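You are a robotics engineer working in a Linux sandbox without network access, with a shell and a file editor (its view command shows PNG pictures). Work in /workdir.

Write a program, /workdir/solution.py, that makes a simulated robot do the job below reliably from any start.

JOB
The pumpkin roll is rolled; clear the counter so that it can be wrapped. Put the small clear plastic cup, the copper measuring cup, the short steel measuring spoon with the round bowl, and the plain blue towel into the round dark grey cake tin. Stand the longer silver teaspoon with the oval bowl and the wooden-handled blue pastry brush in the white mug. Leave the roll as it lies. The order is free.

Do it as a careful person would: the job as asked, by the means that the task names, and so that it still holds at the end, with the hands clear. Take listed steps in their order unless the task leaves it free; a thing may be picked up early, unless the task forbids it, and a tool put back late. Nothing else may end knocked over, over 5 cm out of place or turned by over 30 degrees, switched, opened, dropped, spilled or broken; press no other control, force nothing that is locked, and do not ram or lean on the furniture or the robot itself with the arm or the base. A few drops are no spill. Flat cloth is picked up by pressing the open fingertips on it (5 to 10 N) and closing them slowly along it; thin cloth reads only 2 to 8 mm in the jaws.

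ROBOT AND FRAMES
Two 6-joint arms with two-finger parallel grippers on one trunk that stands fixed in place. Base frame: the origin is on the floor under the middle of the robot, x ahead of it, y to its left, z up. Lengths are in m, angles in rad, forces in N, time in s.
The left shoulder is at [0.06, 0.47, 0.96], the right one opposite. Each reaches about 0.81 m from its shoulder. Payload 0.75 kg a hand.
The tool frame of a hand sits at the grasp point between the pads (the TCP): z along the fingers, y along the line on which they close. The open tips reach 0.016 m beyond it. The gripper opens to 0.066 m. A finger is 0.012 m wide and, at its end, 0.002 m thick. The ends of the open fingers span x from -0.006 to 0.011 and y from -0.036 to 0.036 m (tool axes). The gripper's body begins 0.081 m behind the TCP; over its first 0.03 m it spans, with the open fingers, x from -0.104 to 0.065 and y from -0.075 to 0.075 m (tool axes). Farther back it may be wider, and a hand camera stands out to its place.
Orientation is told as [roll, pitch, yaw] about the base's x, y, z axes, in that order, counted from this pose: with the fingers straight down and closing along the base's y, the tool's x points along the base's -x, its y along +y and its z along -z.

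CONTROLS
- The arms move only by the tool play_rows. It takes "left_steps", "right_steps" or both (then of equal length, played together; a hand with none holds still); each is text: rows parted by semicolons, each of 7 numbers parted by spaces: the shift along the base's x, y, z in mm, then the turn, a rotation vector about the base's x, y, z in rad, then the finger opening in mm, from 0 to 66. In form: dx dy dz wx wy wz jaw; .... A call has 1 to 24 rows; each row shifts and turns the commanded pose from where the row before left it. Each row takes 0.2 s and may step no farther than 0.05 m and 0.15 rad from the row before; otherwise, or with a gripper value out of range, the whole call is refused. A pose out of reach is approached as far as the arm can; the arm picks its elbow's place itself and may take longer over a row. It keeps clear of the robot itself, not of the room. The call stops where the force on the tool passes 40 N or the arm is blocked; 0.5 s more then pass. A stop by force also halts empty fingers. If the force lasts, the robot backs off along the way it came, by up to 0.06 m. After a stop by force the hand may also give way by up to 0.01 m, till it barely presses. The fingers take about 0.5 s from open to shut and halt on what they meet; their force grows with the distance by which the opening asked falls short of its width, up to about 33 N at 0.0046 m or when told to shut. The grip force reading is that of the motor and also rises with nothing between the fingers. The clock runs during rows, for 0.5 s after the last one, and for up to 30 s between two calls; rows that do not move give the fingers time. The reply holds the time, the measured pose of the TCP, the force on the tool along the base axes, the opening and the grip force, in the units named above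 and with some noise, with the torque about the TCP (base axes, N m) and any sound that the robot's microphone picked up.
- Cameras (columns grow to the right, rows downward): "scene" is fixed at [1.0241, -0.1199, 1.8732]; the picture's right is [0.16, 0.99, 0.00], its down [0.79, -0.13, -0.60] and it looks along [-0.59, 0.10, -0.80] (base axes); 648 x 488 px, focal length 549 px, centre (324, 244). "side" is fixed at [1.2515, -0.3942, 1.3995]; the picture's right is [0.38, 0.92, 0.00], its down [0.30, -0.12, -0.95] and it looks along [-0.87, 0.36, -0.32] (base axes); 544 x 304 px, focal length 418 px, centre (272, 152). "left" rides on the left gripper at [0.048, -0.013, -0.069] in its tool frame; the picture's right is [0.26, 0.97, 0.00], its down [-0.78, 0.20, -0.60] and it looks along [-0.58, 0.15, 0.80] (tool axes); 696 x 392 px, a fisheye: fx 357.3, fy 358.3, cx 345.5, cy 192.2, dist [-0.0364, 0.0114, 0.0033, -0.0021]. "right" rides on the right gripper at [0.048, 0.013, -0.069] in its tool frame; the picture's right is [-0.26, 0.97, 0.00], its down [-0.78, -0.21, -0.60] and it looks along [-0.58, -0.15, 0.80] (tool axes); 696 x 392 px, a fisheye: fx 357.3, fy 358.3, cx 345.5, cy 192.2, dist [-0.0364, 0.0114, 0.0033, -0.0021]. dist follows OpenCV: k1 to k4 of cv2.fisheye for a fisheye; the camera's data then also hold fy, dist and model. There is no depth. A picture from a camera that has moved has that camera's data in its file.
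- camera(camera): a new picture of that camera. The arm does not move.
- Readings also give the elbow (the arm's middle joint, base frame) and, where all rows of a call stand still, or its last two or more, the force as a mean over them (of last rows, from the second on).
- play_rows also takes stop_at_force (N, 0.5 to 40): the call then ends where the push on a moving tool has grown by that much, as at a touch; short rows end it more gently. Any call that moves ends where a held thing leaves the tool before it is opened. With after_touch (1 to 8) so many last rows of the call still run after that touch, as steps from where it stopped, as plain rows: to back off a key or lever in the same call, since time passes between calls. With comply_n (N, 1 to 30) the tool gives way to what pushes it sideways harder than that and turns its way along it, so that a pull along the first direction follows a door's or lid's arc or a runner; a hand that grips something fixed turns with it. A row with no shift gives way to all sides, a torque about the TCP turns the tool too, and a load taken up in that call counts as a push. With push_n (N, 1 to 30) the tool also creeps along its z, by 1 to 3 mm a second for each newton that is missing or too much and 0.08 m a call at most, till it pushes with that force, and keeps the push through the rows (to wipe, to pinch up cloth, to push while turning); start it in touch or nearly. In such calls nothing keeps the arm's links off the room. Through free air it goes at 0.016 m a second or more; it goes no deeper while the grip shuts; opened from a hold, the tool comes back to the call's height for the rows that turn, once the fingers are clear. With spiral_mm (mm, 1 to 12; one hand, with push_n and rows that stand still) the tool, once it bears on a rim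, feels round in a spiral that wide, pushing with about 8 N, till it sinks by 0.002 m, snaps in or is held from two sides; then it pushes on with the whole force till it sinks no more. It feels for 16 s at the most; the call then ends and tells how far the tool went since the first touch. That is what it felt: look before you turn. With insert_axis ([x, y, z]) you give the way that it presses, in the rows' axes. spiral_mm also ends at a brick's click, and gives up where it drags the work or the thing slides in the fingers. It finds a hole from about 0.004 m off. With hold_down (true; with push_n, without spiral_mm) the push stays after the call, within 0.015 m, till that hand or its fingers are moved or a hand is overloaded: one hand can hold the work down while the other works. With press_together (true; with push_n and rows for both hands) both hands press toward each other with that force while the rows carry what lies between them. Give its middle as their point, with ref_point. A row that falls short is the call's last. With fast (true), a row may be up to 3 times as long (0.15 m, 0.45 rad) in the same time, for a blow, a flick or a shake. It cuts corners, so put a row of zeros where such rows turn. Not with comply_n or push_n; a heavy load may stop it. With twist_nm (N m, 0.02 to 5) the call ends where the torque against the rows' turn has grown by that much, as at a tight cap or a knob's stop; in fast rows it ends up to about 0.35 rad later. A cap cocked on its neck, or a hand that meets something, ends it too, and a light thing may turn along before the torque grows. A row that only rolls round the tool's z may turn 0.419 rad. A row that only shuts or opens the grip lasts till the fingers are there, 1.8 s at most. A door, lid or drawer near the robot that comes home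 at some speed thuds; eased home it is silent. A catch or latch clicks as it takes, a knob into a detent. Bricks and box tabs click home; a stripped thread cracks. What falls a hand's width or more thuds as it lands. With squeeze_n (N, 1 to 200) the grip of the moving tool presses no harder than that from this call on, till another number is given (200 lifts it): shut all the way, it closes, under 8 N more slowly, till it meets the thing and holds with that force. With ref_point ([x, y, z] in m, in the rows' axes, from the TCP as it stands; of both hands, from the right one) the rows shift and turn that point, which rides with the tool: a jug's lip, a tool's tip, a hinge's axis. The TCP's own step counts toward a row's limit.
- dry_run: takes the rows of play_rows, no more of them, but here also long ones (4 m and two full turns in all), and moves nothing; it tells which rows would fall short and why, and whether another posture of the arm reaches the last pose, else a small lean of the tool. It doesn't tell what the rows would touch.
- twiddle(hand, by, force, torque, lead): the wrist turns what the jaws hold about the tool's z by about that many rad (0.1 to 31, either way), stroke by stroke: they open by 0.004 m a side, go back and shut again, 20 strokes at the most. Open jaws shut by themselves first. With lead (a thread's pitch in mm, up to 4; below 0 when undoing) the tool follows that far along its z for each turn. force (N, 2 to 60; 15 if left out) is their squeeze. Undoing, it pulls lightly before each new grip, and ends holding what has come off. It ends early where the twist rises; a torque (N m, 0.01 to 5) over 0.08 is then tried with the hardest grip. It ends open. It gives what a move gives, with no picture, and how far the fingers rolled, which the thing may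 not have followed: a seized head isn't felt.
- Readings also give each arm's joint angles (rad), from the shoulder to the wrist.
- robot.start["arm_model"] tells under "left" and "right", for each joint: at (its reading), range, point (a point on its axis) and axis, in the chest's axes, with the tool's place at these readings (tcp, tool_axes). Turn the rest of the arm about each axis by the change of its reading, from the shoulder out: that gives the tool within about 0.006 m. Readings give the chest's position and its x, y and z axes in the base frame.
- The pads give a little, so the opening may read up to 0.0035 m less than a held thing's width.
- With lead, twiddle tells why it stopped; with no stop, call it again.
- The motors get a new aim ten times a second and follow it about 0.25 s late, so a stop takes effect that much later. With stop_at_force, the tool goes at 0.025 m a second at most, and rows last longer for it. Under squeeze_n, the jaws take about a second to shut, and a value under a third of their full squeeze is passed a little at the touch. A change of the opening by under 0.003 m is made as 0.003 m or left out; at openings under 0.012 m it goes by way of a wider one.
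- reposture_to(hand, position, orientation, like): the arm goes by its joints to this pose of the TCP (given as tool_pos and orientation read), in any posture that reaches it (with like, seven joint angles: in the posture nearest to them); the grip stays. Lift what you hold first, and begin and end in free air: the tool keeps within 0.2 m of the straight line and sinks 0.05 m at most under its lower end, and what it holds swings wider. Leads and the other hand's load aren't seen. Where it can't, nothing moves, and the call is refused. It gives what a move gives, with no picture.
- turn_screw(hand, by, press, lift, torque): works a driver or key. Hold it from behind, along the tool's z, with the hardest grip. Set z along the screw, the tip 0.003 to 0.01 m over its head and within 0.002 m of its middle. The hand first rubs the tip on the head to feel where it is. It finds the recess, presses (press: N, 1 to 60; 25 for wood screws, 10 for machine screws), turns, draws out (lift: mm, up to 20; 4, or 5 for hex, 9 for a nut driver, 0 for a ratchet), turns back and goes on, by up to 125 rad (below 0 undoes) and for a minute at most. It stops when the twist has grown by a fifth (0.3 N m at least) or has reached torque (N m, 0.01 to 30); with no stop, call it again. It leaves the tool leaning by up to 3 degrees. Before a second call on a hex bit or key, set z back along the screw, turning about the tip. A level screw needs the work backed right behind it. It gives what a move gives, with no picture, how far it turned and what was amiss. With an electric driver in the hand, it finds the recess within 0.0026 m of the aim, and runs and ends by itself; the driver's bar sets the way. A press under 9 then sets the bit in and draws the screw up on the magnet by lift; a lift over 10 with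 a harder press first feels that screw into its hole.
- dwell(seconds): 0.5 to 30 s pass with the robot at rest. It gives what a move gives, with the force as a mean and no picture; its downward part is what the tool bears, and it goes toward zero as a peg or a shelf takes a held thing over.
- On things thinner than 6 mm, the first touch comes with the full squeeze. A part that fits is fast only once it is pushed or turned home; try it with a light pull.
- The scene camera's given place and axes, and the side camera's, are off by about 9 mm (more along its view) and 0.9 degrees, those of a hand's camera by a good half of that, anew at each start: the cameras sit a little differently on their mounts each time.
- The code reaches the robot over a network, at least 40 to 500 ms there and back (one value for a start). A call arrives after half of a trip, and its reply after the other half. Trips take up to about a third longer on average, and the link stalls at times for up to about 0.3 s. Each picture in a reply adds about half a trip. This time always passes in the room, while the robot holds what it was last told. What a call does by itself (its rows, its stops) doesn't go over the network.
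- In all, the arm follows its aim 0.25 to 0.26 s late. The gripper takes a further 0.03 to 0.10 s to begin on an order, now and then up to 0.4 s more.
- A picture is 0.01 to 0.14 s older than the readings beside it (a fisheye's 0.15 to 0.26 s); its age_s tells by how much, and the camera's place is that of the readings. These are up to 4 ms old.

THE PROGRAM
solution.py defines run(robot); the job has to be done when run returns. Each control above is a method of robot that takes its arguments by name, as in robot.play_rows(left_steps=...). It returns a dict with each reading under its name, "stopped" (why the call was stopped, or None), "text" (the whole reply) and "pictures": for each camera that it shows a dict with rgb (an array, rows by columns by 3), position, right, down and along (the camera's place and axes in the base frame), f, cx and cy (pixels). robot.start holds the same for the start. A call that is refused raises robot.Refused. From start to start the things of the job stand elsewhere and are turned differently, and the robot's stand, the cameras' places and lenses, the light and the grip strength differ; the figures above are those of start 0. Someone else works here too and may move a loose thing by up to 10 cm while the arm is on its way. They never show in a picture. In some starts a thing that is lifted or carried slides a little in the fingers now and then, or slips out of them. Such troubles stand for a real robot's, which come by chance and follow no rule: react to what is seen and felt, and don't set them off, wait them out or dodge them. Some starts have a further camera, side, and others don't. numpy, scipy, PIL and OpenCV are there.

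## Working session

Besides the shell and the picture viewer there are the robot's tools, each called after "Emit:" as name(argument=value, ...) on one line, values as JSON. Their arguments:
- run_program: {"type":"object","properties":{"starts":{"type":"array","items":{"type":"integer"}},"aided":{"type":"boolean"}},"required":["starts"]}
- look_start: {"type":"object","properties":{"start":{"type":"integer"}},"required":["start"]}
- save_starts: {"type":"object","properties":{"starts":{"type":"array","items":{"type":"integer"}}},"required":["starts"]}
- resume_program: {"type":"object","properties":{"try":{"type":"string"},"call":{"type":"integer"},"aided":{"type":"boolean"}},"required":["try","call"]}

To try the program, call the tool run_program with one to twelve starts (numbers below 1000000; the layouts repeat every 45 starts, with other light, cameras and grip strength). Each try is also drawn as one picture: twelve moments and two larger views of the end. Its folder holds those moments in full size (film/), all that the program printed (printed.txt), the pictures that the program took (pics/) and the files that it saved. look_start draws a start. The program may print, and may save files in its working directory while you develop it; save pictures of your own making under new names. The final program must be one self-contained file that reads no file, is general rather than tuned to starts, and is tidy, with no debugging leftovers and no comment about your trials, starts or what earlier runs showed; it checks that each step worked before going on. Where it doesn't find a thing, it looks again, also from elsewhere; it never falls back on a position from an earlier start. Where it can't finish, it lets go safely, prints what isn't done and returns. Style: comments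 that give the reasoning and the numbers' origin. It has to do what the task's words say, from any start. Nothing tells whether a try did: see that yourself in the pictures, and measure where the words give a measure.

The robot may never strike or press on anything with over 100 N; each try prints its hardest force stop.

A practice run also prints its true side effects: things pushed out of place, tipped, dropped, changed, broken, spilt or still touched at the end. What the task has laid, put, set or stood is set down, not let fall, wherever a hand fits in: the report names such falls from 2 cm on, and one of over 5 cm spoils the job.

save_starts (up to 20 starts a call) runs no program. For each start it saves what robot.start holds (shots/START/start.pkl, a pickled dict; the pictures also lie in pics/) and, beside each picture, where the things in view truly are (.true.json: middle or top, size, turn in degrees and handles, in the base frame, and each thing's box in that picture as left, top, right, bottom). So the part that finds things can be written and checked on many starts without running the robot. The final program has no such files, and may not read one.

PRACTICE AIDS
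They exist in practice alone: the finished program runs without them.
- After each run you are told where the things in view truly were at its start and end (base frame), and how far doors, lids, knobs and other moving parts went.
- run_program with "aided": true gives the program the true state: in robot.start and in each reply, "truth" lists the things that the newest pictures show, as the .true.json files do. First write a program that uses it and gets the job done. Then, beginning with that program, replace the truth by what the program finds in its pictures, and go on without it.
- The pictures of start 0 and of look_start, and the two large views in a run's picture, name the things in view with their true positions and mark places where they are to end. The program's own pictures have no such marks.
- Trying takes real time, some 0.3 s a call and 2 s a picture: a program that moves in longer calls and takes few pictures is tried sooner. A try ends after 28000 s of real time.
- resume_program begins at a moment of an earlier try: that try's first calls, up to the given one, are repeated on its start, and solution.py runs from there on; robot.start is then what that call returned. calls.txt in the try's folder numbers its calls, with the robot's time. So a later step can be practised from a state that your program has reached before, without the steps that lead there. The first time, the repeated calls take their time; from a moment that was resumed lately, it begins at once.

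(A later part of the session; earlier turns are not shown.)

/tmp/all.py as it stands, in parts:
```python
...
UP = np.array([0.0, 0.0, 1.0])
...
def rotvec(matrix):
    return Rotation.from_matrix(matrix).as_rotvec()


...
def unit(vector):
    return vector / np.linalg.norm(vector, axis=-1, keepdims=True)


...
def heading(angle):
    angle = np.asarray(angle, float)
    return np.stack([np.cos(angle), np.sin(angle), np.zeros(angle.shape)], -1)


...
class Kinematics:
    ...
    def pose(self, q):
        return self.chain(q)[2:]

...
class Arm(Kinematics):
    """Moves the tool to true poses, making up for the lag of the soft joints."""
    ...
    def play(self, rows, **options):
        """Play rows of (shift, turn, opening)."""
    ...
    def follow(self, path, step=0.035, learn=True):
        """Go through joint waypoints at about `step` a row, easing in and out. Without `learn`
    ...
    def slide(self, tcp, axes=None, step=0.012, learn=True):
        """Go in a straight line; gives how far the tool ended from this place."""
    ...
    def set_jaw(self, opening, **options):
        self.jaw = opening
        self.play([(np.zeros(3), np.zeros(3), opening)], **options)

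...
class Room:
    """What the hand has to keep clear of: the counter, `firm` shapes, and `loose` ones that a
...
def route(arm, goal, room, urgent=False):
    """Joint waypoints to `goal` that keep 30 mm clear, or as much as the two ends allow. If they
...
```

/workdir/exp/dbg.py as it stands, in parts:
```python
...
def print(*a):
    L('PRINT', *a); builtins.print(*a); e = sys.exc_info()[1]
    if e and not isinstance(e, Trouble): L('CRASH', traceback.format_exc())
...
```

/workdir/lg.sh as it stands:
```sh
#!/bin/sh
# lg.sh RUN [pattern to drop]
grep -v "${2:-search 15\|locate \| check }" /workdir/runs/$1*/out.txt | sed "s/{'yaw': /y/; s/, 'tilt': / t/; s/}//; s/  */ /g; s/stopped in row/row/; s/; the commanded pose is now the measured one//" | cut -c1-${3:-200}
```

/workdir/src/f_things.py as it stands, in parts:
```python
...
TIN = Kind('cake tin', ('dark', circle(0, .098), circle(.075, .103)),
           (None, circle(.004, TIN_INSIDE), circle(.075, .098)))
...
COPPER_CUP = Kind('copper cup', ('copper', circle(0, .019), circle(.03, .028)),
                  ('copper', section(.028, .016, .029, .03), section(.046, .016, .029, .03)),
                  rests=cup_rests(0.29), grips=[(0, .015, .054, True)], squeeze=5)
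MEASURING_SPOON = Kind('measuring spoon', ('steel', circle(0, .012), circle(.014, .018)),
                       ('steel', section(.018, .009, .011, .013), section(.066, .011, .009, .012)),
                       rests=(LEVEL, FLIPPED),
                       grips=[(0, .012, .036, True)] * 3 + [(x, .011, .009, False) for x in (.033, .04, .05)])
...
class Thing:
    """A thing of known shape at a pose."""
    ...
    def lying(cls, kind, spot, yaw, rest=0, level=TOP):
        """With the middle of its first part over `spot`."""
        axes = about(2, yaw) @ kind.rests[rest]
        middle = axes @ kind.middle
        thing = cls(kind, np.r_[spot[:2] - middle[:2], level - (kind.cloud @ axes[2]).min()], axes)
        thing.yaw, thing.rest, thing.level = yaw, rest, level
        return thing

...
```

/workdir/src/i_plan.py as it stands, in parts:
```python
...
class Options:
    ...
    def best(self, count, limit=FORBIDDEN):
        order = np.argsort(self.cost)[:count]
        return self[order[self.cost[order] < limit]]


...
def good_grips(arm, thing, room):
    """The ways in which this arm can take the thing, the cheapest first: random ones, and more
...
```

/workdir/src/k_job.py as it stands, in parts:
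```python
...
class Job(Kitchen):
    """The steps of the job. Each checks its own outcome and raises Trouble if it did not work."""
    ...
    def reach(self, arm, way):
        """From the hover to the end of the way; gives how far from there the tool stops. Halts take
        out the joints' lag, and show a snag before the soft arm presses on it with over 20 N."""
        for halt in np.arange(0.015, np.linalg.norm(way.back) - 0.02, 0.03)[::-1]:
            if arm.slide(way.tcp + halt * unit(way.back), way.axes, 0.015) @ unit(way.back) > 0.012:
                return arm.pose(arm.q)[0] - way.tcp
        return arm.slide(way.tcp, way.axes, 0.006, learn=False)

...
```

View /workdir/runs/027_start24/film.png

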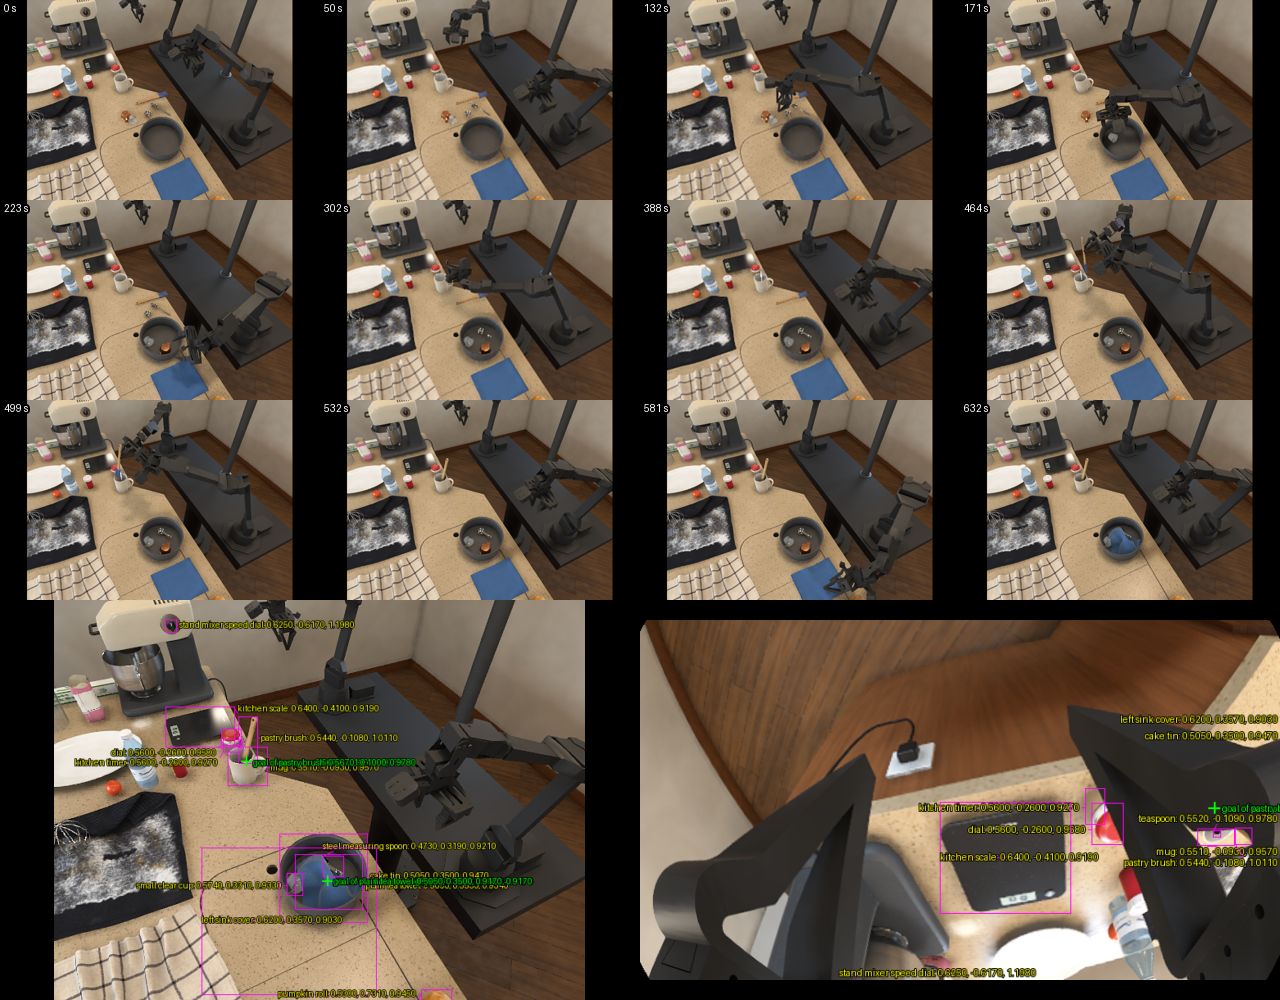

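```bash
cd /workdir && cat mkexp.sh; ls exp; for f in exp/*.py; do [ $f != exp/dbg.py ] && { echo "--- $f"; wc -l $f; }; done; ls runs | tr '\n' ' '; ls -t exp | head -3; cat exp/$(ls -t exp | grep -v dbg | head -1)
```

```text
#!/bin/sh
# mkexp.sh expfile run 'python line'
cd /workdir; cat src/[a-z]_*.py > solution.py
python - "$2" >> solution.py <<'P'
import sys,pickle,glob
D=pickle.load(open(glob.glob('runs/%s*'%sys.argv[1])[0]+'/data.pkl','rb'))
print('ERRS =',[e.tolist() for e in [d for d in D if 'errors' in d][0]['errors']]); print('ERR = ERRS[0]')
P
echo "$3" >> solution.py; cat exp/$1 >> solution.py; python -m py_compile solution.py
dbg.py
e1.py
e10.py
e11.py
e2.py
e3.py
e4.py
e5.py
e6.py
e7.py
e8.py
e9.py
kin.py
lib0.py
--- exp/e1.py
31 exp/e1.py
--- exp/e10.py
29 exp/e10.py
--- exp/e11.py
49 exp/e11.py
--- exp/e2.py
33 exp/e2.py
--- exp/e3.py
26 exp/e3.py
--- exp/e4.py
32 exp/e4.py
--- exp/e5.py
57 exp/e5.py
--- exp/e6.py
47 exp/e6.py
--- exp/e7.py
30 exp/e7.py
--- exp/e8.py
52 exp/e8.py
--- exp/e9.py
32 exp/e9.py
--- exp/kin.py
34 exp/kin.py
--- exp/lib0.py
35 exp/lib0.py
003_start0 003_start4 004_start0 004_start10 004_start13 004_start21 004_start3 004_start6 005_start13 005_start4 006_start4 007_start0 007_start3 008_start0 009_start0 010_start0 011_start3 011_start4 012_start1 012_start11 012_start5 012_start8 013_start0 014_start0 014_start3 015_start0 016_start1 016_start2 017_start2 017_start6 017_start7 017_start9 018_start10 018_start15 018_start19 018_start29 019_start15 019_start34 019_start35 019_start36 020_start13 020_start14 020_start16 020_start17 020_start22 020_start6 021_start47 022_start11 022_start12 022_start3 022_start4 022_start5 022_start8 023_start8 024_start8 025_start8 026_start0 026_start12 026_start18 026_start27 026_start29 026_start30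 027_start0 027_start20 027_start23 027_start24 027_start30 027_start32 027_start36 dbg.py
e11.py
e10.py

np.set_printoptions(precision=1, suppress=True, linewidth=220)
_grips = grips
def grips(thing, choices):
    o = _grips(thing, choices)
    if MODE[0] == 'tab':
        tips = carried(finger_points(0, [.016]), o.tcp, o.axes)
        weight = np.exp((tips[..., 2].min(1, keepdims=True) - tips[..., 2]) / 0.001)[..., None]
        corner = (tips * weight).sum(1) / weight.sum(1)
        o.tcp = o.tcp + np.c_[(o.point - corner)[:, :2], thing.level - 0.002 - tips[..., 2].min(1)]
    return o
MODE = ['rim']
def run(robot):
    st = robot.start
    st.setdefault('pictures', {})['left'] = robot.camera(camera='left')['pictures']['left']
    arm = Arm(robot, 'left')
    arm.errors = np.array(ERR)
    room = Room([Thing.lying(TIN, np.array([.455, .296, 0]), 0), Thing.lying(MEASURING_SPOON, np.array([.45, .106, 0]), 1.57)])
    def cup():
        r = robot.camera(camera='scene')
        t = [t for t in r['truth'] if 'copper' in t['name']]
        return (t[0]['centre'], t[0].get('yaw'), t[0].get('tilt')) if t else None
    tcp, axes = arm.pose(arm.q); arm.slide(tcp + 0.06 * UP, axes)
    c = cup()
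    for mode, squeeze in TRIALS:
        MODE[0] = mode
        COPPER_CUP.grips = np.array([(0, .015, .054, True)] if mode == 'rim' else [(.039, .0295, .016, False)])
        yaw = np.radians(c[1])
        thing = Thing.lying(COPPER_CUP, np.array(c[0]) - 0.009 * heading(yaw) + (-.0016, -.0057, 0), yaw, 0)
        options = good_grips(arm, thing, room).best(5)
        if not len(options): print(mode, 'no grip'); continue
        grip = options[0]
        arm.set_jaw(grip.opening, squeeze_n=200)
        arm.follow(route(arm, grip.q[-1], Room(room.firm + [thing]), True))
        miss = Job.reach(None, arm, grip)
        arm.set_jaw(0, squeeze_n=squeeze)
        o = [arm.opening * 1000]; g = arm.reply['left_grasp_force']; z = (arm.pose(arm.q)[0] - grip.tcp) * 1000
        held = None
        try:
            arm.slide(grip.tcp + 0.025 * UP, grip.axes); o.append(arm.opening * 1000)
            arm.read(robot.dwell(seconds=4)); o.append(arm.opening * 1000)
            held = cup()
            arm.slide(grip.tcp + 0.004 * UP, grip.axes, 0.006, learn=False)
        except Trouble as t:
            o.append(-1)
        arm.set_jaw(grip.opening, squeeze_n=200)
        arm.slide(grip.tcp + grip.back, grip.axes)
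        c = cup() or c
        print(mode, squeeze, 'cost %.1f tilt %d' % (grip.cost, np.degrees(np.arccos(-grip.axes[2, 2]))), 'grip', g, 'miss', miss * 1000, z, 'open', np.array(o), held and (held[0][2], held[2]), c)
```

```bash
cd /workdir && for r in runs/023* runs/024* runs/025*; do echo == $r; grep -v "search \| check \|locate " $r/out.txt | cut -c1-150 | head -70; done | head -150
```

```text
== runs/023_start8
== runs/024_start8
== runs/025_start8grep: runs/023_start8/out.txt: No such file or directory
grep: runs/024_start8/out.txt: No such file or directory
grep: runs/025_start8/out.txt: No such file or directory
```

```bash
cd /workdir && for r in runs/023* runs/024* runs/025*; do echo == $r; cat $r/printed.txt | cut -c1-200; tail -c 1500 $r/solution.py | head -0; grep -n "^TRIALS" $r/solution.py; head -3 $r/calls.txt; done; ./lg.sh 022_start8 'search \| check \|locate ' 150 | sed -n 1,34p; grep -A3 "copper" shots/8/pics/*scene*.true.json | head -30
```

```text
== runs/023_start8
Traceback (most recent call last):
  File "solution.py", line 2081, in run
    arm.errors = np.array(ERR)
                          ^^^
NameError: name 'ERR' is not defined
2073:TRIALS=[(12,0,0),(30,0,0),(5,0,0),(12,0,0),(12,.004,0),(30,0,0),(5,0,0),(20,0,0),(12,0,.004),(30,0,.004),(12,0,-.003),(30,0,-.003)]
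1 0.8 s reposture_to
2 2.4 s play_rows
3 3.2 s reposture_to
== runs/024_start8
start [561.8  65.1 928.7] [([0.568, 0.079, 0.925], 78.0, 180)]
sq 12 dz 0 dx 0 grip 11.9 at [-1.  -0.5  0. ] open [54.2 54.1 54.1 54.1] [([0.565, 0.077, 0.941], 78.0, 179)] [([0.564, 0.077, 0.925], 78.0, 180)]
sq 30 dz 0 dx 0 grip 31.0 at [ 1.2 -0.4  4. ] open [52.  41.4 41.3 41.3] [([0.567, 0.078, 0.925], 74.0, 178)] [([0.571, 0.076, 0.925], 74.0, 180)]
sq 5 dz 0 dx 0 grip 6.7 at [-1.  -0.7  0.6] open [53.8 53.7 53.7 53.7] [([0.569, 0.075, 0.939], 74.0, 179)] [([0.567, 0.072, 0.925], 71.0, 180)]
sq 12 dz 0 dx 0 grip 9.6 at [1.1 1.6 0.8] open [54.  43.9 43.  41.7] [([0.569, 0.074, 0.925], 73.0, 180)] [([0.571, 0.07, 0.925], 74.0, 180)]
sq 12 dz 0.004 dx 0 grip 10.1 at [ 2.6  0.5 -0.6] open [54.4 -1. ] None [([0.578, 0.055, 0.925], 88.0, 180)]
sq 30 dz 0 dx 0 grip 21.2 at [ 0.8  1.8 -0.8] open [0. 0. 0. 0.] [([0.586, 0.049, 0.925], 99.0, 180)] [([0.586, 0.049, 0.925], 99.0, 180)]
sq 5 dz 0 dx 0 grip 6.3 at [-0.8  0.  -1.5] open [16.6 16.6 16.6 16.6] [([0.581, 0.04, 0.933], 123.0, 165)] [([0.583, 0.04, 0.925], 126.0, 180)]
sq 20 dz 0 dx 0 grip 18.2 at [0.4 2.1 0.2] open [16.1 16.1 16.1 16.1] [([0.586, 0.038, 0.934], 123.0, 164)] [([0.586, 0.037, 0.925], 123.0, 180)]
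sq 12 dz 0 dx 0.004 grip 10.9 at [ 3.4 -2.2 -0.8] open [16.3 16.3 16.3 16.3] [([0.588, 0.034, 0.935], 124.0, 161)] [([0.587, 0.035, 0.925], 124.0, 180)]
sq 30 dz 0 dx 0.004 grip 30.6 at [ 0.7 -5.  -0.4] open [15.9 15.9 15.9 15.9] [([0.589, 0.035, 0.944], 126.0, 180)] [([0.587, 0.036, 0.925], 125.0, 180)]
sq 12 dz 0 dx -0.003 grip 4.3 at [ 1.7  6.2 -0.7] open [0. 0. 0. 0.] [([0.587, 0.036, 0.925], 125.0, 180)] [([0.587, 0.036, 0.925], 125.0, 180)]
sq 30 dz 0 dx -0.003 grip 21.0 at [ 1.9  4.5 -0.7] open [0. 0. 0. 0.] [([0.587, 0.036, 0.925], 125.0, 180)] [([0.587, 0.036, 0.925], 125.0, 180)]
2075:TRIALS=[(12,0,0),(30,0,0),(5,0,0),(12,0,0),(12,.004,0),(30,0,0),(5,0,0),(20,0,0),(12,0,.004),(30,0,.004),(12,0,-.003),(30,0,-.003)]
1 0.8 s reposture_to
2 2.4 s play_rows
3 3.2 s reposture_to
== runs/025_start8
rim 12 cost 1.8 tilt 44 grip 11.5 miss [-0.6 -0.4  3.2] [-0.6 -0.3  1.9] open [54.6 54.2 54.2] (0.95, 178) ([0.564, 0.077, 0.925], 77.0, 180)
rim 5 cost 1.7 tilt 37 grip 4.8 miss [-1.2 -0.2  2.1] [-3.1 -3.   2.2] open [54.6 54.5 54.5] (0.951, 179) ([0.564, 0.078, 0.925], 76.0, 180)
tab no grip
rim 8 cost 1.7 tilt 36 grip 5.6 miss [1.4 0.3 2.5] [-0.  -0.8  2.2] open [54.9 54.8 54.8] (0.95, 179) ([0.564, 0.079, 0.925], 75.0, 180)
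rim 3 cost 1.7 tilt 33 grip 3.5 miss [0.9 0.5 2.9] [ 0.6 -1.3  2.9] open [55.8 55.8 55.8] (0.951, 180) ([0.562, 0.08, 0.925], 76.0, 180)
rim 12 cost 1.7 tilt 36 grip 11.9 miss [ 0.  -0.1  2.8] [ 1.2 -0.6  3.2] open [54.1 54.1 54.1] (0.951, 180) ([0.562, 0.082, 0.925], 76.0, 180)
rim 5 cost 1.6 tilt 41 grip 7.5 miss [1.4 0.9 2.3] [ 0.2 -0.6  2.3] open [55.4 54.9 54.9] (0.947, 179) ([0.563, 0.081, 0.925], 74.0, 180)
tab no grip
rim 8 cost 1.6 tilt 36 grip 5.7 miss [ 1.1 -0.9  2.6] [-0.2 -3.1  2.4] open [54.4 -1. ] None ([0.571, 0.088, 0.925], 83.0, 180)
rim 3 cost 1.8 tilt 35 grip 1.3 miss [1.9 0.2 1.6] [ 3.1 -0.6  2.8] open [55. -1.] None ([0.568, 0.09, 0.925], 86.0, 180)
rim 12 cost 1.8 tilt 33 grip 10.2 miss [ 1.2 -1.4  2.4] [ 1.5 -3.   3.8] open [53.8 51.1 51.1 -1. ] (0.945, 169) ([0.555, 0.11, 0.925], 80.0, 180)
rim 5 cost 1.7 tilt 35 grip 5.9 miss [2.  1.5 3.4] [ 0.3 -0.9  2.4] open [54.2 54.2 54.2] (0.952, 180) ([0.554, 0.11, 0.925], 80.0, 180)
tab no grip
rim 8 cost 1.6 tilt 28 grip 5.3 miss [-1.9 -0.2  1.8] [-1.4 -1.9  2.5] open [54.7 54.6 54.6] (0.949, 180) ([0.555, 0.11, 0.925], 79.0, 180)
rim 3 cost 1.6 tilt 29 grip 3.1 miss [1.2 0.2 2.7] [ 0.5 -3.5  2.6] open [55.1 55.  55. ] (0.95, 179) ([0.552, 0.11, 0.925], 78.0, 180)
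rim 12 cost 1.6 tilt 35 grip 10.8 miss [ 0.9 -0.2  2.8] [ 1.3 -0.1  1.7] open [54.4 54.4 54.4] (0.949, 180) ([0.549, 0.11, 0.925], 78.0, 180)
rim 5 cost 1.7 tilt 24 grip 6.0 miss [-0.5 -0.5  2.7] [-1.8 -3.3  1.8] open [54.7 54.1 54.1] (0.95, 179) ([0.547, 0.111, 0.925], 80.0, 180)
tab no grip
rim 8 cost 1.6 tilt 30 grip 6.9 miss [-0.1 -0.7  2.8] [-2.3 -2.2  2. ] open [54.8 52.8 52.8] (0.949, 173) ([0.546, 0.115, 0.925], 85.0, 180)
rim 3 cost 1.4 tilt 27 grip 3.6 miss [-0.3 -0.7  2.5] [1.3 0.1 1.6] open [55.1 55.  55. ] (0.951, 180) ([0.544, 0.114, 0.925], 85.0, 180)
rim 12 cost 1.8 tilt 29 grip 10.5 miss [-0.3  1.4  2.5] [ 0.2 -0.9  1.9] open [55.2 54.  54. ] (0.949, 177) ([0.547, 0.114, 0.925], 82.0, 180)
rim 5 cost 1.7 tilt 30 grip 6.5 miss [ 0.4 -0.1  1.1] [1.2 1.  1.6] open [54.2 54.2 54.2] (0.95, 179) ([0.545, 0.111, 0.925], 82.0, 180)
tab 200 cost 10.6 tilt 21 grip 31.2 miss [0.1 0.1 3.8] [-0.2  0.2  3.2] open [15.8 15.8 15.8] (0.945, 175) ([0.544, 0.108, 0.925], 82.0, 180)
rim 8 cost 1.6 tilt 28 grip 6.7 miss [ 0.3 -1.   3.3] [-0.5 -3.3  2.3] open [54.4 53.  53. ] (0.947, 177) ([0.544, 0.112, 0.925], 86.0, 180)
rim 3 cost 1.6 tilt 25 grip 2.6 miss [ 0.2 -0.8  2.8] [-1.  -2.2  2.2] open [55.2 55.2 55.2] (0.949, 180) ([0.542, 0.113, 0.925], 86.0, 180)
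rim 12 cost 1.5 tilt 22 grip 9.8 miss [-0.8 -1.4  2.1] [2.6 0.6 2.4] open [54.3 -1. ] None ([0.542, 0.112, 0.925], 83.0, 180)
rim 5 cost 1.5 tilt 30 grip 6.6 miss [ 0.8 -1.   2. ] [3.1 0.3 1.9] open [55.  54.9 54.9] (0.951, 180) ([0.54, 0.112, 0.925], 83.0, 180)
tab 200 cost 10.3 tilt 16 grip 30.8 miss [0.4 0.  1.9] [-1.1 -0.7  1.1] open [15.9 15.9 15.9] (0.944, 179) ([0.54, 0.112, 0.925], 85.0, 180)
rim 8 cost 1.6 tilt 25 grip 6.0 miss [-0.7 -1.   2.4] [1.3 1.3 1.7] open [55.9 55.9 55.9] (0.948, 180) ([0.539, 0.112, 0.925], 84.0, 180)
rim 3 cost 1.4 tilt 26 grip 2.8 miss [-0.6 -1.   2. ] [2.5 1.5 1.8] open [55.2 55.  55. ] (0.952, 179) ([0.537, 0.111, 0.925], 85.0, 180)
2075:TRIALS=[("rim",12),("rim",5),("tab",200),("rim",8),("rim",3)]*6
1 0.8 s reposture_to
2 2.4 s play_rows
3 3.2 s reposture_to
[ 50 87s] calibrate True 15 6s
[ 50 87s] towel (array([458. , 499.7, 910. ]), 263.48) [0.469, 0.51, 0.912]
[ 50 87s] === stow clear cup
[ 58 129s] direct 4.0 ('left', 'tilt 16 roll -9 cost 2.2 open 64', 'x 0.000', 'drop', 'tilt 13 roll -7 cost 1.8 open 56') 1s
[ 66 146s] reach miss [0.1 0.3 0.9] turn [-0.2 -0.1 -0.2] F [ 1.6 -1.5 4.9]
[ 67 148s] shut opening 41.2 grip 6.0
[ 68 150s] lifted opening 41.2
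[ 68 150s] drop tilt 14 roll -8 cost 1.7 open 56 [492.9 267.8 941.6] lean 11 end -1
[ 72 158s] reach miss [-0.1 -1.5 0.6] turn [ 0.1 -0.2 -0.3] F [ 1.7 -2.4 6.9]
[ 72 158s] let go at opening 41.2
[ 79 166s] === stow copper cup
[ 86 177s] direct 4.1 ('left', 'tilt 37 roll -1 cost 1.7 open 66', 'x 0.000', 'drop', 'tilt 33 roll -1 cost 2.4 open 66') 1s
[ 94 191s] reach miss [-2. -1. 2.5] turn [ 0.1 0.3 -0.2] F [-19. 13.8 2.5]
[ 95 192s] shut opening 54.2 grip 10.8
[ 96 195s] STOPPED row 7 (left hand): the held thing left the tool time: 194.9 left_tool_pos: [0.5551, 0.0892, 0.9772] left_orientation: [-0.045, -0.6
[ 96 195s] PRINT the left arm stopped: row 7 (left hand): the held thing left the tool
[ 96 195s] let go at opening 24.1
[ 97 196s] === stow copper cup
[107 211s] direct 4.3 ('left', 'tilt 34 roll 0 cost 1.7 open 66', 'x 0.000', 'drop', 'tilt 28 roll 0 cost 2.6 open 66') 2s
[113 225s] PRINT no longer in its place: copper cup
[113 225s] === stow copper cup
[122 242s] direct 4.1 ('left', 'tilt 21 roll 3 cost 1.6 open 66', 'x 0.000', 'drop', 'tilt 19 roll 3 cost 2.4 open 66') 2s
[130 258s] reach miss [-0.7 0.8 2.2] turn [ 0. 0.3 -0.6] F [ 9.3 -8.5 15.9]
[131 260s] shut opening 53.8 grip 11.9
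[132 262s] STOPPED row 5 (left hand): the held thing left the tool time: 261.9 left_tool_pos: [0.5056, 0.0736, 0.9772] left_orientation: [0.058, -0.36
[132 262s] PRINT the left arm stopped: row 5 (left hand): the held thing left the tool
[132 262s] let go at opening 20.4
[133 263s] === stow copper cup
[144 284s] direct 3.8 ('left', 'tilt 24 roll -2 cost 1.4 open 66', 'x 0.000', 'drop', 'tilt 22 roll -2 cost 2.3 open 66') 1s
[152 299s] reach miss [0.7 0. 2.5] turn [-0. -0.3 0.1] F [ 7.6 -6.1 14.5]
[153 301s] shut opening 54.3 grip 9.9
[154 303s] STOPPED row 6 (left hand): the held thing left the tool time: 303.0 left_tool_pos: [0.5121, 0.079, 0.9766] left_orientation: [-0.059, -0.41
[154 303s] PRINT the left arm stopped: row 6 (left hand): the held thing left the tool
[154 303s] let go at opening 25.8
{"time_s": 0.0, "things": [{"name": "small clear cup", "centre": [0.545, 0.117, 0.936], "size": [0.061, 0.046, 0.033], "yaw": 132.0, "tilt": 79, "foot_top_z": [0.9, 0.973], "box": [299, 340, 329, 371]}, {"name": "cake tin", "centre": [0.455, 0.3, 0.947], "size": [0.21, 0.207, 0.075], "yaw": 90.0, "tilt": 0, "foot_top_z": [0.909, 0.985], "box": [372, 295, 505, 430]}, {"name": "copper measuring cup", "centre": [0.568, 0.079, 0.925], "size": [0.074, 0.056, 0.03], "yaw": 78.0, "tilt": 180, "foot_top_z": [0.91, 0.94], "box": [265, 337, 304, 376]}, {"name": "steel measuring spoon", "centre": [0.45, 0.134, 0.917], "size": [0.084, 0.036, 0.014], "yaw": 90.0, "tilt": 0, "foot_top_z": [0.91, 0.924], "box": [327, 302, 370, 331]}, {"name": "plain tea towel", "centre": [0.469, 0.51, 0.912], "corners": [[0.37, 0.591, 0.911], [0.371, 0.432, 0.911], [0.571, 0.429, 0.91], [0.568, 0.588, 0.911]], "top_z": 0.923, "own_corners": [[0.571, 0.429, 0.91], [0.572, 0.435, 0.912], [0.564, 0.433, 0.914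], [0.562, 0.431, 0.916]], "lies_open": 0.26, "box": [473, 369, 618, 488]}, {"name": "teaspoon", "centre": [0.345, 0.086, 0.917], "size": [0.14, 0.029, 0.014], "yaw": -34.0, "tilt": 0, "foot_top_z": [0.91, 0.924], "handles": [[0.329, 0.097, 0.917]], "box": [321, 252, 389, 279]}, {"name": "mug", "centre": [0.56, -0.154, 0.957], "size": [0.116, 0.078, 0.095], "yaw": -139.0, "tilt": 0, "foot_top_z": [0.91, 1.005], "handles": [[0.519, -0.189, 0.965]], "box": [148, 245, 204, 318]}, {"name": "pastry brush", "centre": [0.47, -0.024, 0.916], "size": [0.206, 0.036, 0.011], "yaw": 176.0, "tilt": 0, "foot_top_z": [0.91, 0.921], "handles": [[0.509, -0.027, 0.915]], "box": [228, 243, 310, 331]}, {"name": "dial", "centre": [0.51, -0.31, 0.958], "moves": "turns", "axis": [0.0, 0.0, -1.0], "pivot": [0.51, -0.31, 0.949], "now": 0.0, "shut_open": [0.0, 355.0], "box": [113, 205, 148, 238]}, {"name": "stand mixer speed dial", "centre": [0.575, -0.667, 1.198], "handles": [[0.575, -0.669, 1.198]], "moves": "turns", "axis": [0.0, -1.0, 0.0], "pivot": [0.575, -0.678, 1.198], "now": 0.0, "shut_open": [0.0, 120.0]}, {"name": "kitchen timer", "centre": [0.51, -0.31, 0.927], "size": [0.062, 0.062, 0.034], "yaw": 100.0, "tilt": 0, "foot_top_z": [0.91, 0.944], "box": [117, 221, 152, 247]}, {"name": "kitchen scale", "centre": [0.59, -0.46, 0.919], "size": [0.17, 0.22, 0.018], "yaw": 90.0, "tilt": 0, "foot_top_z": [0.91, 0.928], "box": [0, 173, 116, 284]}, {"name": "left sink cover", "centre": [0.57, 0.307, 0.903], "size": [0.295, 0.359, 0.012], "yaw": 90.0, "tilt": 0, "foot_top_z": [0.897, 0.909], "box": [283, 319, 519, 488]}, {"name": "stand mixer head", "centre": [0.649, -0.74, 1.196], "handles": [[0.826, -0.74, 1.198]], "moves": "turns", "axis": [0.0, -1.0, 0.0], "pivot": [0.525, -0.74, 1.142], "now":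 -0.0, "shut_open": [0.0, 50.0]}, {"name": "kitchen scale tare button", "centre": [0.676, -0.405, 0.929], "handles": [[0.676, -0.405, 0.931]], "moves": "slides", "axis": [0.0, 0.0, -1.0], "now": -0.0, "shut_open": [0.0, 0.002], "box": [28, 265, 38, 274]}]}
```

```bash
cd /workdir && cat > exp/e12.py <<'E'

np.set_printoptions(precision=1, suppress=True, linewidth=220)
def run(robot):
    st = robot.start
    st.setdefault('pictures', {})['left'] = robot.camera(camera='left')['pictures']['left']
    arm = Arm(robot, 'left')
    arm.errors = np.array(ERR)
    room = Room([Thing.lying(TIN, np.array(TINAT), 0)] + [Thing.lying(MEASURING_SPOON, np.array(p), y) for p, y in SPOON])
    def cup():
        r = robot.camera(camera='scene')
        t = [t for t in r['truth'] if 'copper' in t['name']]
        return (t[0]['centre'], t[0].get('yaw'), t[0].get('tilt')) if t else None
    tcp, axes = arm.pose(arm.q); arm.slide(tcp + 0.06 * UP, axes)
    c = cup(); home = np.array(c[0])
    for mode, depth, squeeze, du in TRIALS:
        if c[2] < 170: print('not upside down', c); break
        yaw = np.radians(c[1])
        thing = Thing.lying(COPPER_CUP, np.array(c[0]) - 0.009 * heading(yaw) + OFFSET, yaw, 0)
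        options = good_grips(arm, thing, room).best(5)
        if not len(options): print(mode, 'no grip'); break
        grip = options[0]
        grip.tcp = grip.tcp + du * unit(grip.axes[:, 2] * (1, 1, 0))
        arm.set_jaw(grip.opening, squeeze_n=200)
        arm.follow(route(arm, grip.q[-1], Room(room.firm + [thing]), True))
        o = []; F = lambda: np.array(arm.reply['left_force']); note = ''
        try:
            miss = Job.reach(None, arm, grip); F0 = F()
            if mode == 'P':
                arm.set_jaw(0, squeeze_n=5); o.append(arm.opening * 1000)
            if depth:
                arm.slide(grip.tcp - depth * UP, grip.axes, 0.006, learn=False)
            note = 'at %s turn %s dF %s' % ((arm.pose(arm.q)[0] - grip.tcp) * 1000, np.degrees(rotvec(arm.pose(arm.q)[1] @ grip.axes.T)), F() - F0)
            arm.set_jaw(0, squeeze_n=squeeze); o.append(arm.opening * 1000); note += ' grip %.1f' % arm.reply['left_grasp_force']
            arm.slide(grip.tcp + 0.016 * UP, grip.axes, 0.008); o.append(arm.opening * 1000)
            z = np.zeros(3)
            arm.play([(s * 0.03 * UP, z, 0) for s in (1, -1, 1, -1, 1, -1)]); o.append(arm.opening * 1000)
            for sq in (12, 20, 30):
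                if sq > squeeze:
                    arm.play([(z, z, 0)] * 4, squeeze_n=sq); o.append(arm.opening * 1000)
            shift = np.clip(home - np.array(c[0]), -0.015, 0.015) * (1, 1, 0)
            arm.slide(grip.tcp + shift + 0.012 * UP, grip.axes)
            arm.slide(grip.tcp + shift + 0.003 * UP, grip.axes, 0.006, learn=False)
        except Trouble as t:
            o.append(-1)
        arm.set_jaw(grip.opening, squeeze_n=200)
        arm.slide(arm.pose(arm.q)[0] + grip.back, grip.axes)
        c = cup() or c
        print(mode, depth, squeeze, du, 'tilt %d' % np.degrees(np.arccos(-grip.axes[2, 2])), 'miss', miss * 1000, note, 'open', np.array(o), c)
E
./mkexp.sh e12.py 022_start8 'TINAT=[.455,.296,0]; SPOON=[([.45,.106,0],1.57)]; OFFSET=(-.0016,-.0057,0); TRIALS=[("Q",0,5,0),("P",.012,5,0),("P",.012,12,0),("Q",.012,12,0),("Q",.022,20,0)]*6'; sed -n 90,96p runs/022_start8/calls.txt
```

```text
90 187.2 s dwell
91 187.2 s camera
92 187.3 s camera
93 189.6 s play_rows
94 191.1 s play_rows
95 192.5 s play_rows
96 194.9 s play_rows
```

Emit:
resume_program(try="022_start8", call=94, aided=true)

```text
start 8: the program ran to its end; ended at 817 s after 433 calls; force stops 0; side effects: none; picture: runs/028_start8/film.png
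truly, at the start (base frame, m): small clear cup middle [0.545, 0.117, 0.936], turned 132.0 degrees; cake tin middle [0.455, 0.3, 0.947], turned 90.0 degrees; copper measuring cup middle [0.568, 0.079, 0.925], turned 78.0 degrees; steel measuring spoon middle [0.45, 0.134, 0.917], turned 90.0 degrees; plain tea towel middle [0.469, 0.51, 0.912], its own corners [[0.571, 0.429, 0.91], [0.572, 0.435, 0.912], [0.564, 0.433, 0.914], [0.562, 0.431, 0.916]], 26% lying open; teaspoon middle [0.345, 0.086, 0.917], turned -34.0 degrees; mug middle [0.56, -0.154, 0.957], turned -139.0 degrees; pastry brush middle [0.47, -0.024, 0.916], turned 176.0 degrees; dial middle [0.51, -0.31, 0.958], turned to 0.0 degrees (shut 0.0, open 355.0); stand mixer speed dial middle [0.575, -0.667, 1.198], turned to 0.0 degrees (shut 0.0, open 120.0); kitchen timer middle [0.51, -0.31, 0.927], turned 100.0 degrees; kitchen scale middle [0.59, -0.46, 0.919], turned 90.0 degrees; left sink cover middle [0.57, 0.307, 0.903], turned 90.0 degrees; stand mixer head middle [0.649, -0.74, 1.196], turned to -0.0 degrees (shut 0.0, open 50.0); kitchen scale tare button middle [0.676, -0.405, 0.929], slid to -0.0 (shut 0.0, open 0.002)
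truly, at the end (base frame, m): small clear cup middle [0.525, 0.28, 0.934], turned -164.0 degrees; cake tin middle [0.455, 0.3, 0.947], turned 90.0 degrees; copper measuring cup middle [0.55, 0.111, 0.925], turned 68.0 degrees; steel measuring spoon middle [0.45, 0.134, 0.917], turned 90.0 degrees; plain tea towel middle [0.469, 0.51, 0.912], its own corners [[0.571, 0.429, 0.91], [0.572, 0.435, 0.912], [0.564, 0.433, 0.914], [0.562, 0.431, 0.916]], 26% lying open; teaspoon middle [0.345, 0.086, 0.917], turned -34.0 degrees; mug middle [0.56, -0.154, 0.957], turned -139.0 degrees; pastry brush middle [0.47, -0.024, 0.916], turned 176.0 degrees; left sink cover middle [0.57, 0.307, 0.903], turned 90.0 degrees; dial middle [0.51, -0.31, 0.958], turned to 0.0 degrees (shut 0.0, open 355.0); kitchen timer middle [0.51, -0.31, 0.927], turned 100.0 degrees; pill vial cap middle [0.7, -0.25, 0.984], turned 90.0 degrees; stand mixer speed dial middle [0.575, -0.667, 1.198], turned to 0.0 degrees (shut 0.0, open 120.0); red pill vial middle [0.7, -0.25, 0.949], turned 90.0 degrees; kitchen scale middle [0.59, -0.46, 0.919], turned 90.0 degrees; dark sugared towel middle [0.913, -0.033, 0.918], its own corners [[0.956, -0.168, 0.918], [1.092, 0.172, 0.914], [0.761, 0.2, 0.914], [0.861, -0.093, 0.918]], 73% lying open
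truly, parts that move: dial turns from 0 (shut) to 355 (open) degrees: 0 at the start, 0 to 0 on the way, 0 at the end; stand mixer speed dial turns from 0 (shut) to 120 (open) degrees: 0 at the start, 0 to 0 on the way, 0 at the end; stand mixer head turns from 0 (shut) to 50 (open) degrees: -0 at the start, -0 to -0 on the way, -0 at the end; kitchen scale tare button slides from 0 (shut) to 2 (open) mm: -0 at the start, -0 to -0 on the way, -0 at the end
72.0, 180)
P 0.012 5 0 tilt 42 miss [ 0.8 -0.4  3. ] at [ 2.5 -3.3  3.1] turn [-1.5 -0.8  0.5] dF [ 20.  -14.1  10. ] grip 6.1 open [53.9 53.8 -1. ] ([0.565, 0.101, 0.925], 78.0, 180)
P 0.012 12 0 tilt 37 miss [-0.5 -1.4  1.9] at [ 2.1 -3.3  1.5] turn [-1.8 -0.7  0.7] dF [ 0.5 -1.3  4.9] grip 10.5 open [55.2 54.8 54.8 54.8 54.6 54.3] ([0.566, 0.087, 0.925], 77.0, 180)
Q 0.012 12 0 tilt 38 miss [-0.4  0.5  2.8] at [ 1.6 -0.4  2.4] turn [-1.3 -0.7  0.4] dF [-0.4  1.1  7.6] grip 11.6 open [54.5 51.3 -1. ] ([0.566, 0.094, 0.925], 88.0, 180)
Q 0.022 20 0 tilt 30 miss [-0.9 -0.7  1.9] at [ 1.3 -2.1  1.7] turn [-1.  -1.8 -0.4] dF [-3.  -2.9 12.8] grip 18.0 open [54.5 54.5 54.5 54.3] ([0.565, 0.081, 0.925], 89.0, 180)
Q 0 5 0 tilt 37 miss [-0.1 -1.   3.4] at [-0.1 -1.   3.4] turn [-0.1 -0.4 -0.3] dF [0. 0. 0.] grip 6.1 open [54.  53.9 53.9 53.6 53.4 53.2] ([0.567, 0.08, 0.925], 88.0, 180)
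P 0.012 5 0 tilt 35 miss [-1.  -1.6  2.4] at [ 4.  -1.2  1.7] turn [-1.  -1.3 -0. ] dF [ 9.6 -1.9  7.2] grip 7.4 open [54.4 54.4 54.5 54.5 53.9 53.5 53.1] ([0.565, 0.076, 0.925], 88.0, 180)
P 0.012 12 0 tilt 34 miss [ 1.3 -0.3  1.7] at [ 5.  -1.   2.7] turn [-1.3 -1.2  0.4] dF [0.3 3.4 3.4] grip 11.7 open [54.7 54.5 54.5 54.5 54.3 54. ] ([0.567, 0.079, 0.925], 88.0, 180)
Q 0.012 12 0 tilt 42 miss [1.1 0.9 2.7] at [ 2.2 -0.3  2.6] turn [-1.4 -0.7  0.5] dF [ 9.5 -1.1 10.6] grip 11.7 open [54.6 54.6 54.6 54.4 54.1] ([0.567, 0.083, 0.925], 87.0, 180)
Q 0.022 20 0 tilt 40 miss [-0.5 -0.9  2.9] at [ 3.5 -2.1  2.5] turn [-1.7 -2.  -0. ] dF [ 0.2  3.8 11.1] grip 18.4 open [53. -1.] ([0.554, 0.096, 0.925], 79.0, 180)
Q 0 5 0 tilt 35 miss [ 0.1 -1.3  2.1] at [ 0.1 -1.3  2.1] turn [-0.2 -0.2 -0. ] dF [0. 0. 0.] grip 7.3 open [55.3 55.3 55.3 55.  54.8 54.6] ([0.567, 0.08, 0.925], 79.0, 180)
P 0.012 5 0 tilt 36 miss [-0.3 -0.4  2.6] at [ 4.7 -0.2  1.3] turn [-0.9 -1.9  0.1] dF [-6.6  6.7  0.6] grip 3.5 open [55.  55.  54.9 54.9 54.4 54.2 54. ] ([0.568, 0.08, 0.925], 79.0, 180)
P 0.012 12 0 tilt 41 miss [1.  0.2 2.2] at [ 2.4 -2.3  2.4] turn [-1.3 -0.7  0.3] dF [ 2.9 -0.8  7.5] grip 11.6 open [54.9 54.5 54.5 54.5 54.3 54. ] ([0.566, 0.078, 0.925], 78.0, 180)
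Q 0.012 12 0 tilt 39 miss [-0.2  0.8  3.4] at [ 1.9 -0.7  1.7] turn [-0.7 -1.1 -0.3] dF [ 22.  -13.5  12.5] grip 10.0 open [54.4 -1. ] ([0.552, 0.103, 0.925], 76.0, 180)
Q 0.022 20 0 tilt 38 miss [ 0.1 -1.6  2.8] at [ 2.6 -2.9  2.3] turn [-2.2 -1.2  0.4] dF [-4.5  4.1 11. ] grip 18.1 open [51.8 49.7 -1. ] ([0.55, 0.111, 0.925], 68.0, 180)
```

```bash
cd /workdir && sort -k1,3 -s runs/028_start8/printed.txt | cut -c1-190
```

```text
P 0.012 12 0 tilt 41 miss [-0.5 -1.3  1.9] at [ 1.1 -3.7  1.3] turn [-1.5 -0.5  0.6] dF [ 2.2 -3.   5.9] grip 11.1 open [55.1 54.3 -1. ] ([0.565, 0.103, 0.925], 56.0, 180)
P 0.012 12 0 tilt 40 miss [-0.6 -1.8  2.8] at [ 0.8 -4.2  2.6] turn [-1.8 -0.4  0.2] dF [ 9.1 -5.   7.3] grip 11.3 open [54.7 54.4 54.1 54.1 53.4 53.1] ([0.569, 0.078, 0.925], 64.0, 180)
P 0.012 12 0 tilt 35 miss [-0.4  0.9  2.3] at [ 2.6 -3.   2.7] turn [-1.4 -1.3  0.4] dF [ 30.1 -21.1  14. ] grip 11.6 open [54.5 54.3 54.1 54.1 53.4 53.1] ([0.569, 0.08, 0.925], 75.0, 180)
P 0.012 12 0 tilt 37 miss [-0.5 -1.4  1.9] at [ 2.1 -3.3  1.5] turn [-1.8 -0.7  0.7] dF [ 0.5 -1.3  4.9] grip 10.5 open [55.2 54.8 54.8 54.8 54.6 54.3] ([0.566, 0.087, 0.925], 77.0, 180)
P 0.012 12 0 tilt 34 miss [ 1.3 -0.3  1.7] at [ 5.  -1.   2.7] turn [-1.3 -1.2  0.4] dF [0.3 3.4 3.4] grip 11.7 open [54.7 54.5 54.5 54.5 54.3 54. ] ([0.567, 0.079, 0.925], 88.0, 180)
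P 0.012 12 0 tilt 41 miss [1.  0.2 2.2] at [ 2.4 -2.3  2.4] turn [-1.3 -0.7  0.3] dF [ 2.9 -0.8  7.5] grip 11.6 open [54.9 54.5 54.5 54.5 54.3 54. ] ([0.566, 0.078, 0.925], 78.0, 180)
P 0.012 5 0 tilt 37 miss [1.3 0.4 3. ] at [ 3.2 -2.6  2.7] turn [-1.9 -1.   0.7] dF [-3.   0.1  2.3] grip 5.0 open [54.6 54.6 54.5 54.5 54.1 53.4 53.1] ([0.57, 0.081, 0.925], 76.0, 180)
P 0.012 5 0 tilt 41 miss [-0.1 -1.   3. ] at [ 1.2 -4.5  3.2] turn [-1.8 -0.5  0.6] dF [-2.   1.1  4.4] grip 4.0 open [54.8 54.7 54.7 54.7 54.  53.5 53.2] ([0.567, 0.08, 0.925], 66.0, 180)
P 0.012 5 0 tilt 26 miss [0.8 0.8 1.8] at [4.9 1.2 1.6] turn [-0.8 -1.4  0.3] dF [ 5.4 -2.   5.3] grip 7.1 open [55.  55.  55.  55.  53.7 53.5 53.3] ([0.566, 0.091, 0.925], 76.0, 180)
P 0.012 5 0 tilt 42 miss [ 0.8 -0.4  3. ] at [ 2.5 -3.3  3.1] turn [-1.5 -0.8  0.5] dF [ 20.  -14.1  10. ] grip 6.1 open [53.9 53.8 -1. ] ([0.565, 0.101, 0.925], 78.0, 180)
P 0.012 5 0 tilt 35 miss [-1.  -1.6  2.4] at [ 4.  -1.2  1.7] turn [-1.  -1.3 -0. ] dF [ 9.6 -1.9  7.2] grip 7.4 open [54.4 54.4 54.5 54.5 53.9 53.5 53.1] ([0.565, 0.076, 0.925], 88.0, 180)
P 0.012 5 0 tilt 36 miss [-0.3 -0.4  2.6] at [ 4.7 -0.2  1.3] turn [-0.9 -1.9  0.1] dF [-6.6  6.7  0.6] grip 3.5 open [55.  55.  54.9 54.9 54.4 54.2 54. ] ([0.568, 0.08, 0.925], 79.0, 180)
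Q 0 5 0 tilt 44 miss [-0.5 -0.8  2.8] at [-0.5 -0.8  2.8] turn [-0.3 -0.4 -0.2] dF [0. 0. 0.] grip 7.1 open [55.  54.8 54.7 53.9 53.6 53.1] ([0.566, 0.077, 0.925], 76.0, 180)
Q 0 5 0 tilt 36 miss [0.7 0.2 2.4] at [0.7 0.2 2.4] turn [-0.3 -0.2  0.1] dF [0. 0. 0.] grip 6.6 open [54.8 54.8 54.8 54.5 54.3 54. ] ([0.568, 0.084, 0.925], 67.0, 180)
Q 0 5 0 tilt 42 miss [0.  0.8 2.5] at [0.  0.8 2.5] turn [ 0.3 -0.2  0.4] dF [0. 0. 0.] grip 3.7 open [55.6 55.2 55.2 54.9 54.7 54.4] ([0.559, 0.111, 0.925], 73.0, 180)
Q 0 5 0 tilt 25 miss [-0.1  0.   2.6] at [-0.1  0.   2.6] turn [-0.1 -0.2  0.1] dF [0. 0. 0.] grip 6.3 open [54.  54.  54.  53.7 53.5 53.3] ([0.567, 0.094, 0.925], 72.0, 180)
Q 0 5 0 tilt 37 miss [-0.1 -1.   3.4] at [-0.1 -1.   3.4] turn [-0.1 -0.4 -0.3] dF [0. 0. 0.] grip 6.1 open [54.  53.9 53.9 53.6 53.4 53.2] ([0.567, 0.08, 0.925], 88.0, 180)
Q 0 5 0 tilt 35 miss [ 0.1 -1.3  2.1] at [ 0.1 -1.3  2.1] turn [-0.2 -0.2 -0. ] dF [0. 0. 0.] grip 7.3 open [55.3 55.3 55.3 55.  54.8 54.6] ([0.567, 0.08, 0.925], 79.0, 180)
Q 0.012 12 0 tilt 29 miss [-0.2 -1.3  1.5] at [ 1.6 -1.2  1.4] turn [-1.1 -0.8  0.1] dF [-11.9   7.2   3.9] grip 11.1 open [54.6 54.6 54.5 -1. ] ([0.555, 0.115, 0.925], 64.0, 180)
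Q 0.012 12 0 tilt 39 miss [-0.5 -1.1  2.3] at [ 1.3 -1.6  1.8] turn [-1.3 -0.4  0.4] dF [ 4.5 -1.3  8.3] grip 10.2 open [53.9 -1. ] ([0.556, 0.097, 0.925], 72.0, 180)
Q 0.012 12 0 tilt 36 miss [0.9 0.8 3. ] at [ 2.5 -0.9  1.9] turn [-1.1 -0.7  0.3] dF [ 6.7 -1.   8. ] grip 10.1 open [54.3 54.3 54.3 53.7 53.5] ([0.566, 0.081, 0.925], 75.0, 180)
Q 0.012 12 0 tilt 38 miss [-0.4  0.5  2.8] at [ 1.6 -0.4  2.4] turn [-1.3 -0.7  0.4] dF [-0.4  1.1  7.6] grip 11.6 open [54.5 51.3 -1. ] ([0.566, 0.094, 0.925], 88.0, 180)
Q 0.012 12 0 tilt 42 miss [1.1 0.9 2.7] at [ 2.2 -0.3  2.6] turn [-1.4 -0.7  0.5] dF [ 9.5 -1.1 10.6] grip 11.7 open [54.6 54.6 54.6 54.4 54.1] ([0.567, 0.083, 0.925], 87.0, 180)
Q 0.012 12 0 tilt 39 miss [-0.2  0.8  3.4] at [ 1.9 -0.7  1.7] turn [-0.7 -1.1 -0.3] dF [ 22.  -13.5  12.5] grip 10.0 open [54.4 -1. ] ([0.552, 0.103, 0.925], 76.0, 180)
Q 0.022 20 0 tilt 42 miss [-0.8 -2.4  2.7] at [-0.4 -3.5  2.5] turn [ 0.4 -1.8 -1.3] dF [-4.9 -5.6 16. ] grip 18.7 open [54.1 53.6 53.6 53.3] ([0.57, 0.1, 0.925], 67.0, 180)
Q 0.022 20 0 tilt 38 miss [-0.7  0.6  2.9] at [ 1.9 -0.2  2. ] turn [-1.7 -0.8  0.3] dF [21.7 -8.9 21.5] grip 16.5 open [53.3 -1. ] ([0.543, 0.126, 0.925], 72.0, 180)
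Q 0.022 20 0 tilt 39 miss [-0.4 -0.4  2.8] at [ 3.5 -2.2  2.4] turn [-1.9 -1.3  0.7] dF [ 6.9 -3.2 13.8] grip 18.3 open [46.5 -1. ] ([0.551, 0.109, 0.925], 72.0, 180)
Q 0.022 20 0 tilt 30 miss [-0.9 -0.7  1.9] at [ 1.3 -2.1  1.7] turn [-1.  -1.8 -0.4] dF [-3.  -2.9 12.8] grip 18.0 open [54.5 54.5 54.5 54.3] ([0.565, 0.081, 0.925], 89.0, 180)
Q 0.022 20 0 tilt 40 miss [-0.5 -0.9  2.9] at [ 3.5 -2.1  2.5] turn [-1.7 -2.  -0. ] dF [ 0.2  3.8 11.1] grip 18.4 open [53. -1.] ([0.554, 0.096, 0.925], 79.0, 180)
Q 0.022 20 0 tilt 38 miss [ 0.1 -1.6  2.8] at [ 2.6 -2.9  2.3] turn [-2.2 -1.2  0.4] dF [-4.5  4.1 11. ] grip 18.1 open [51.8 49.7 -1. ] ([0.55, 0.111, 0.925], 68.0, 180)
```

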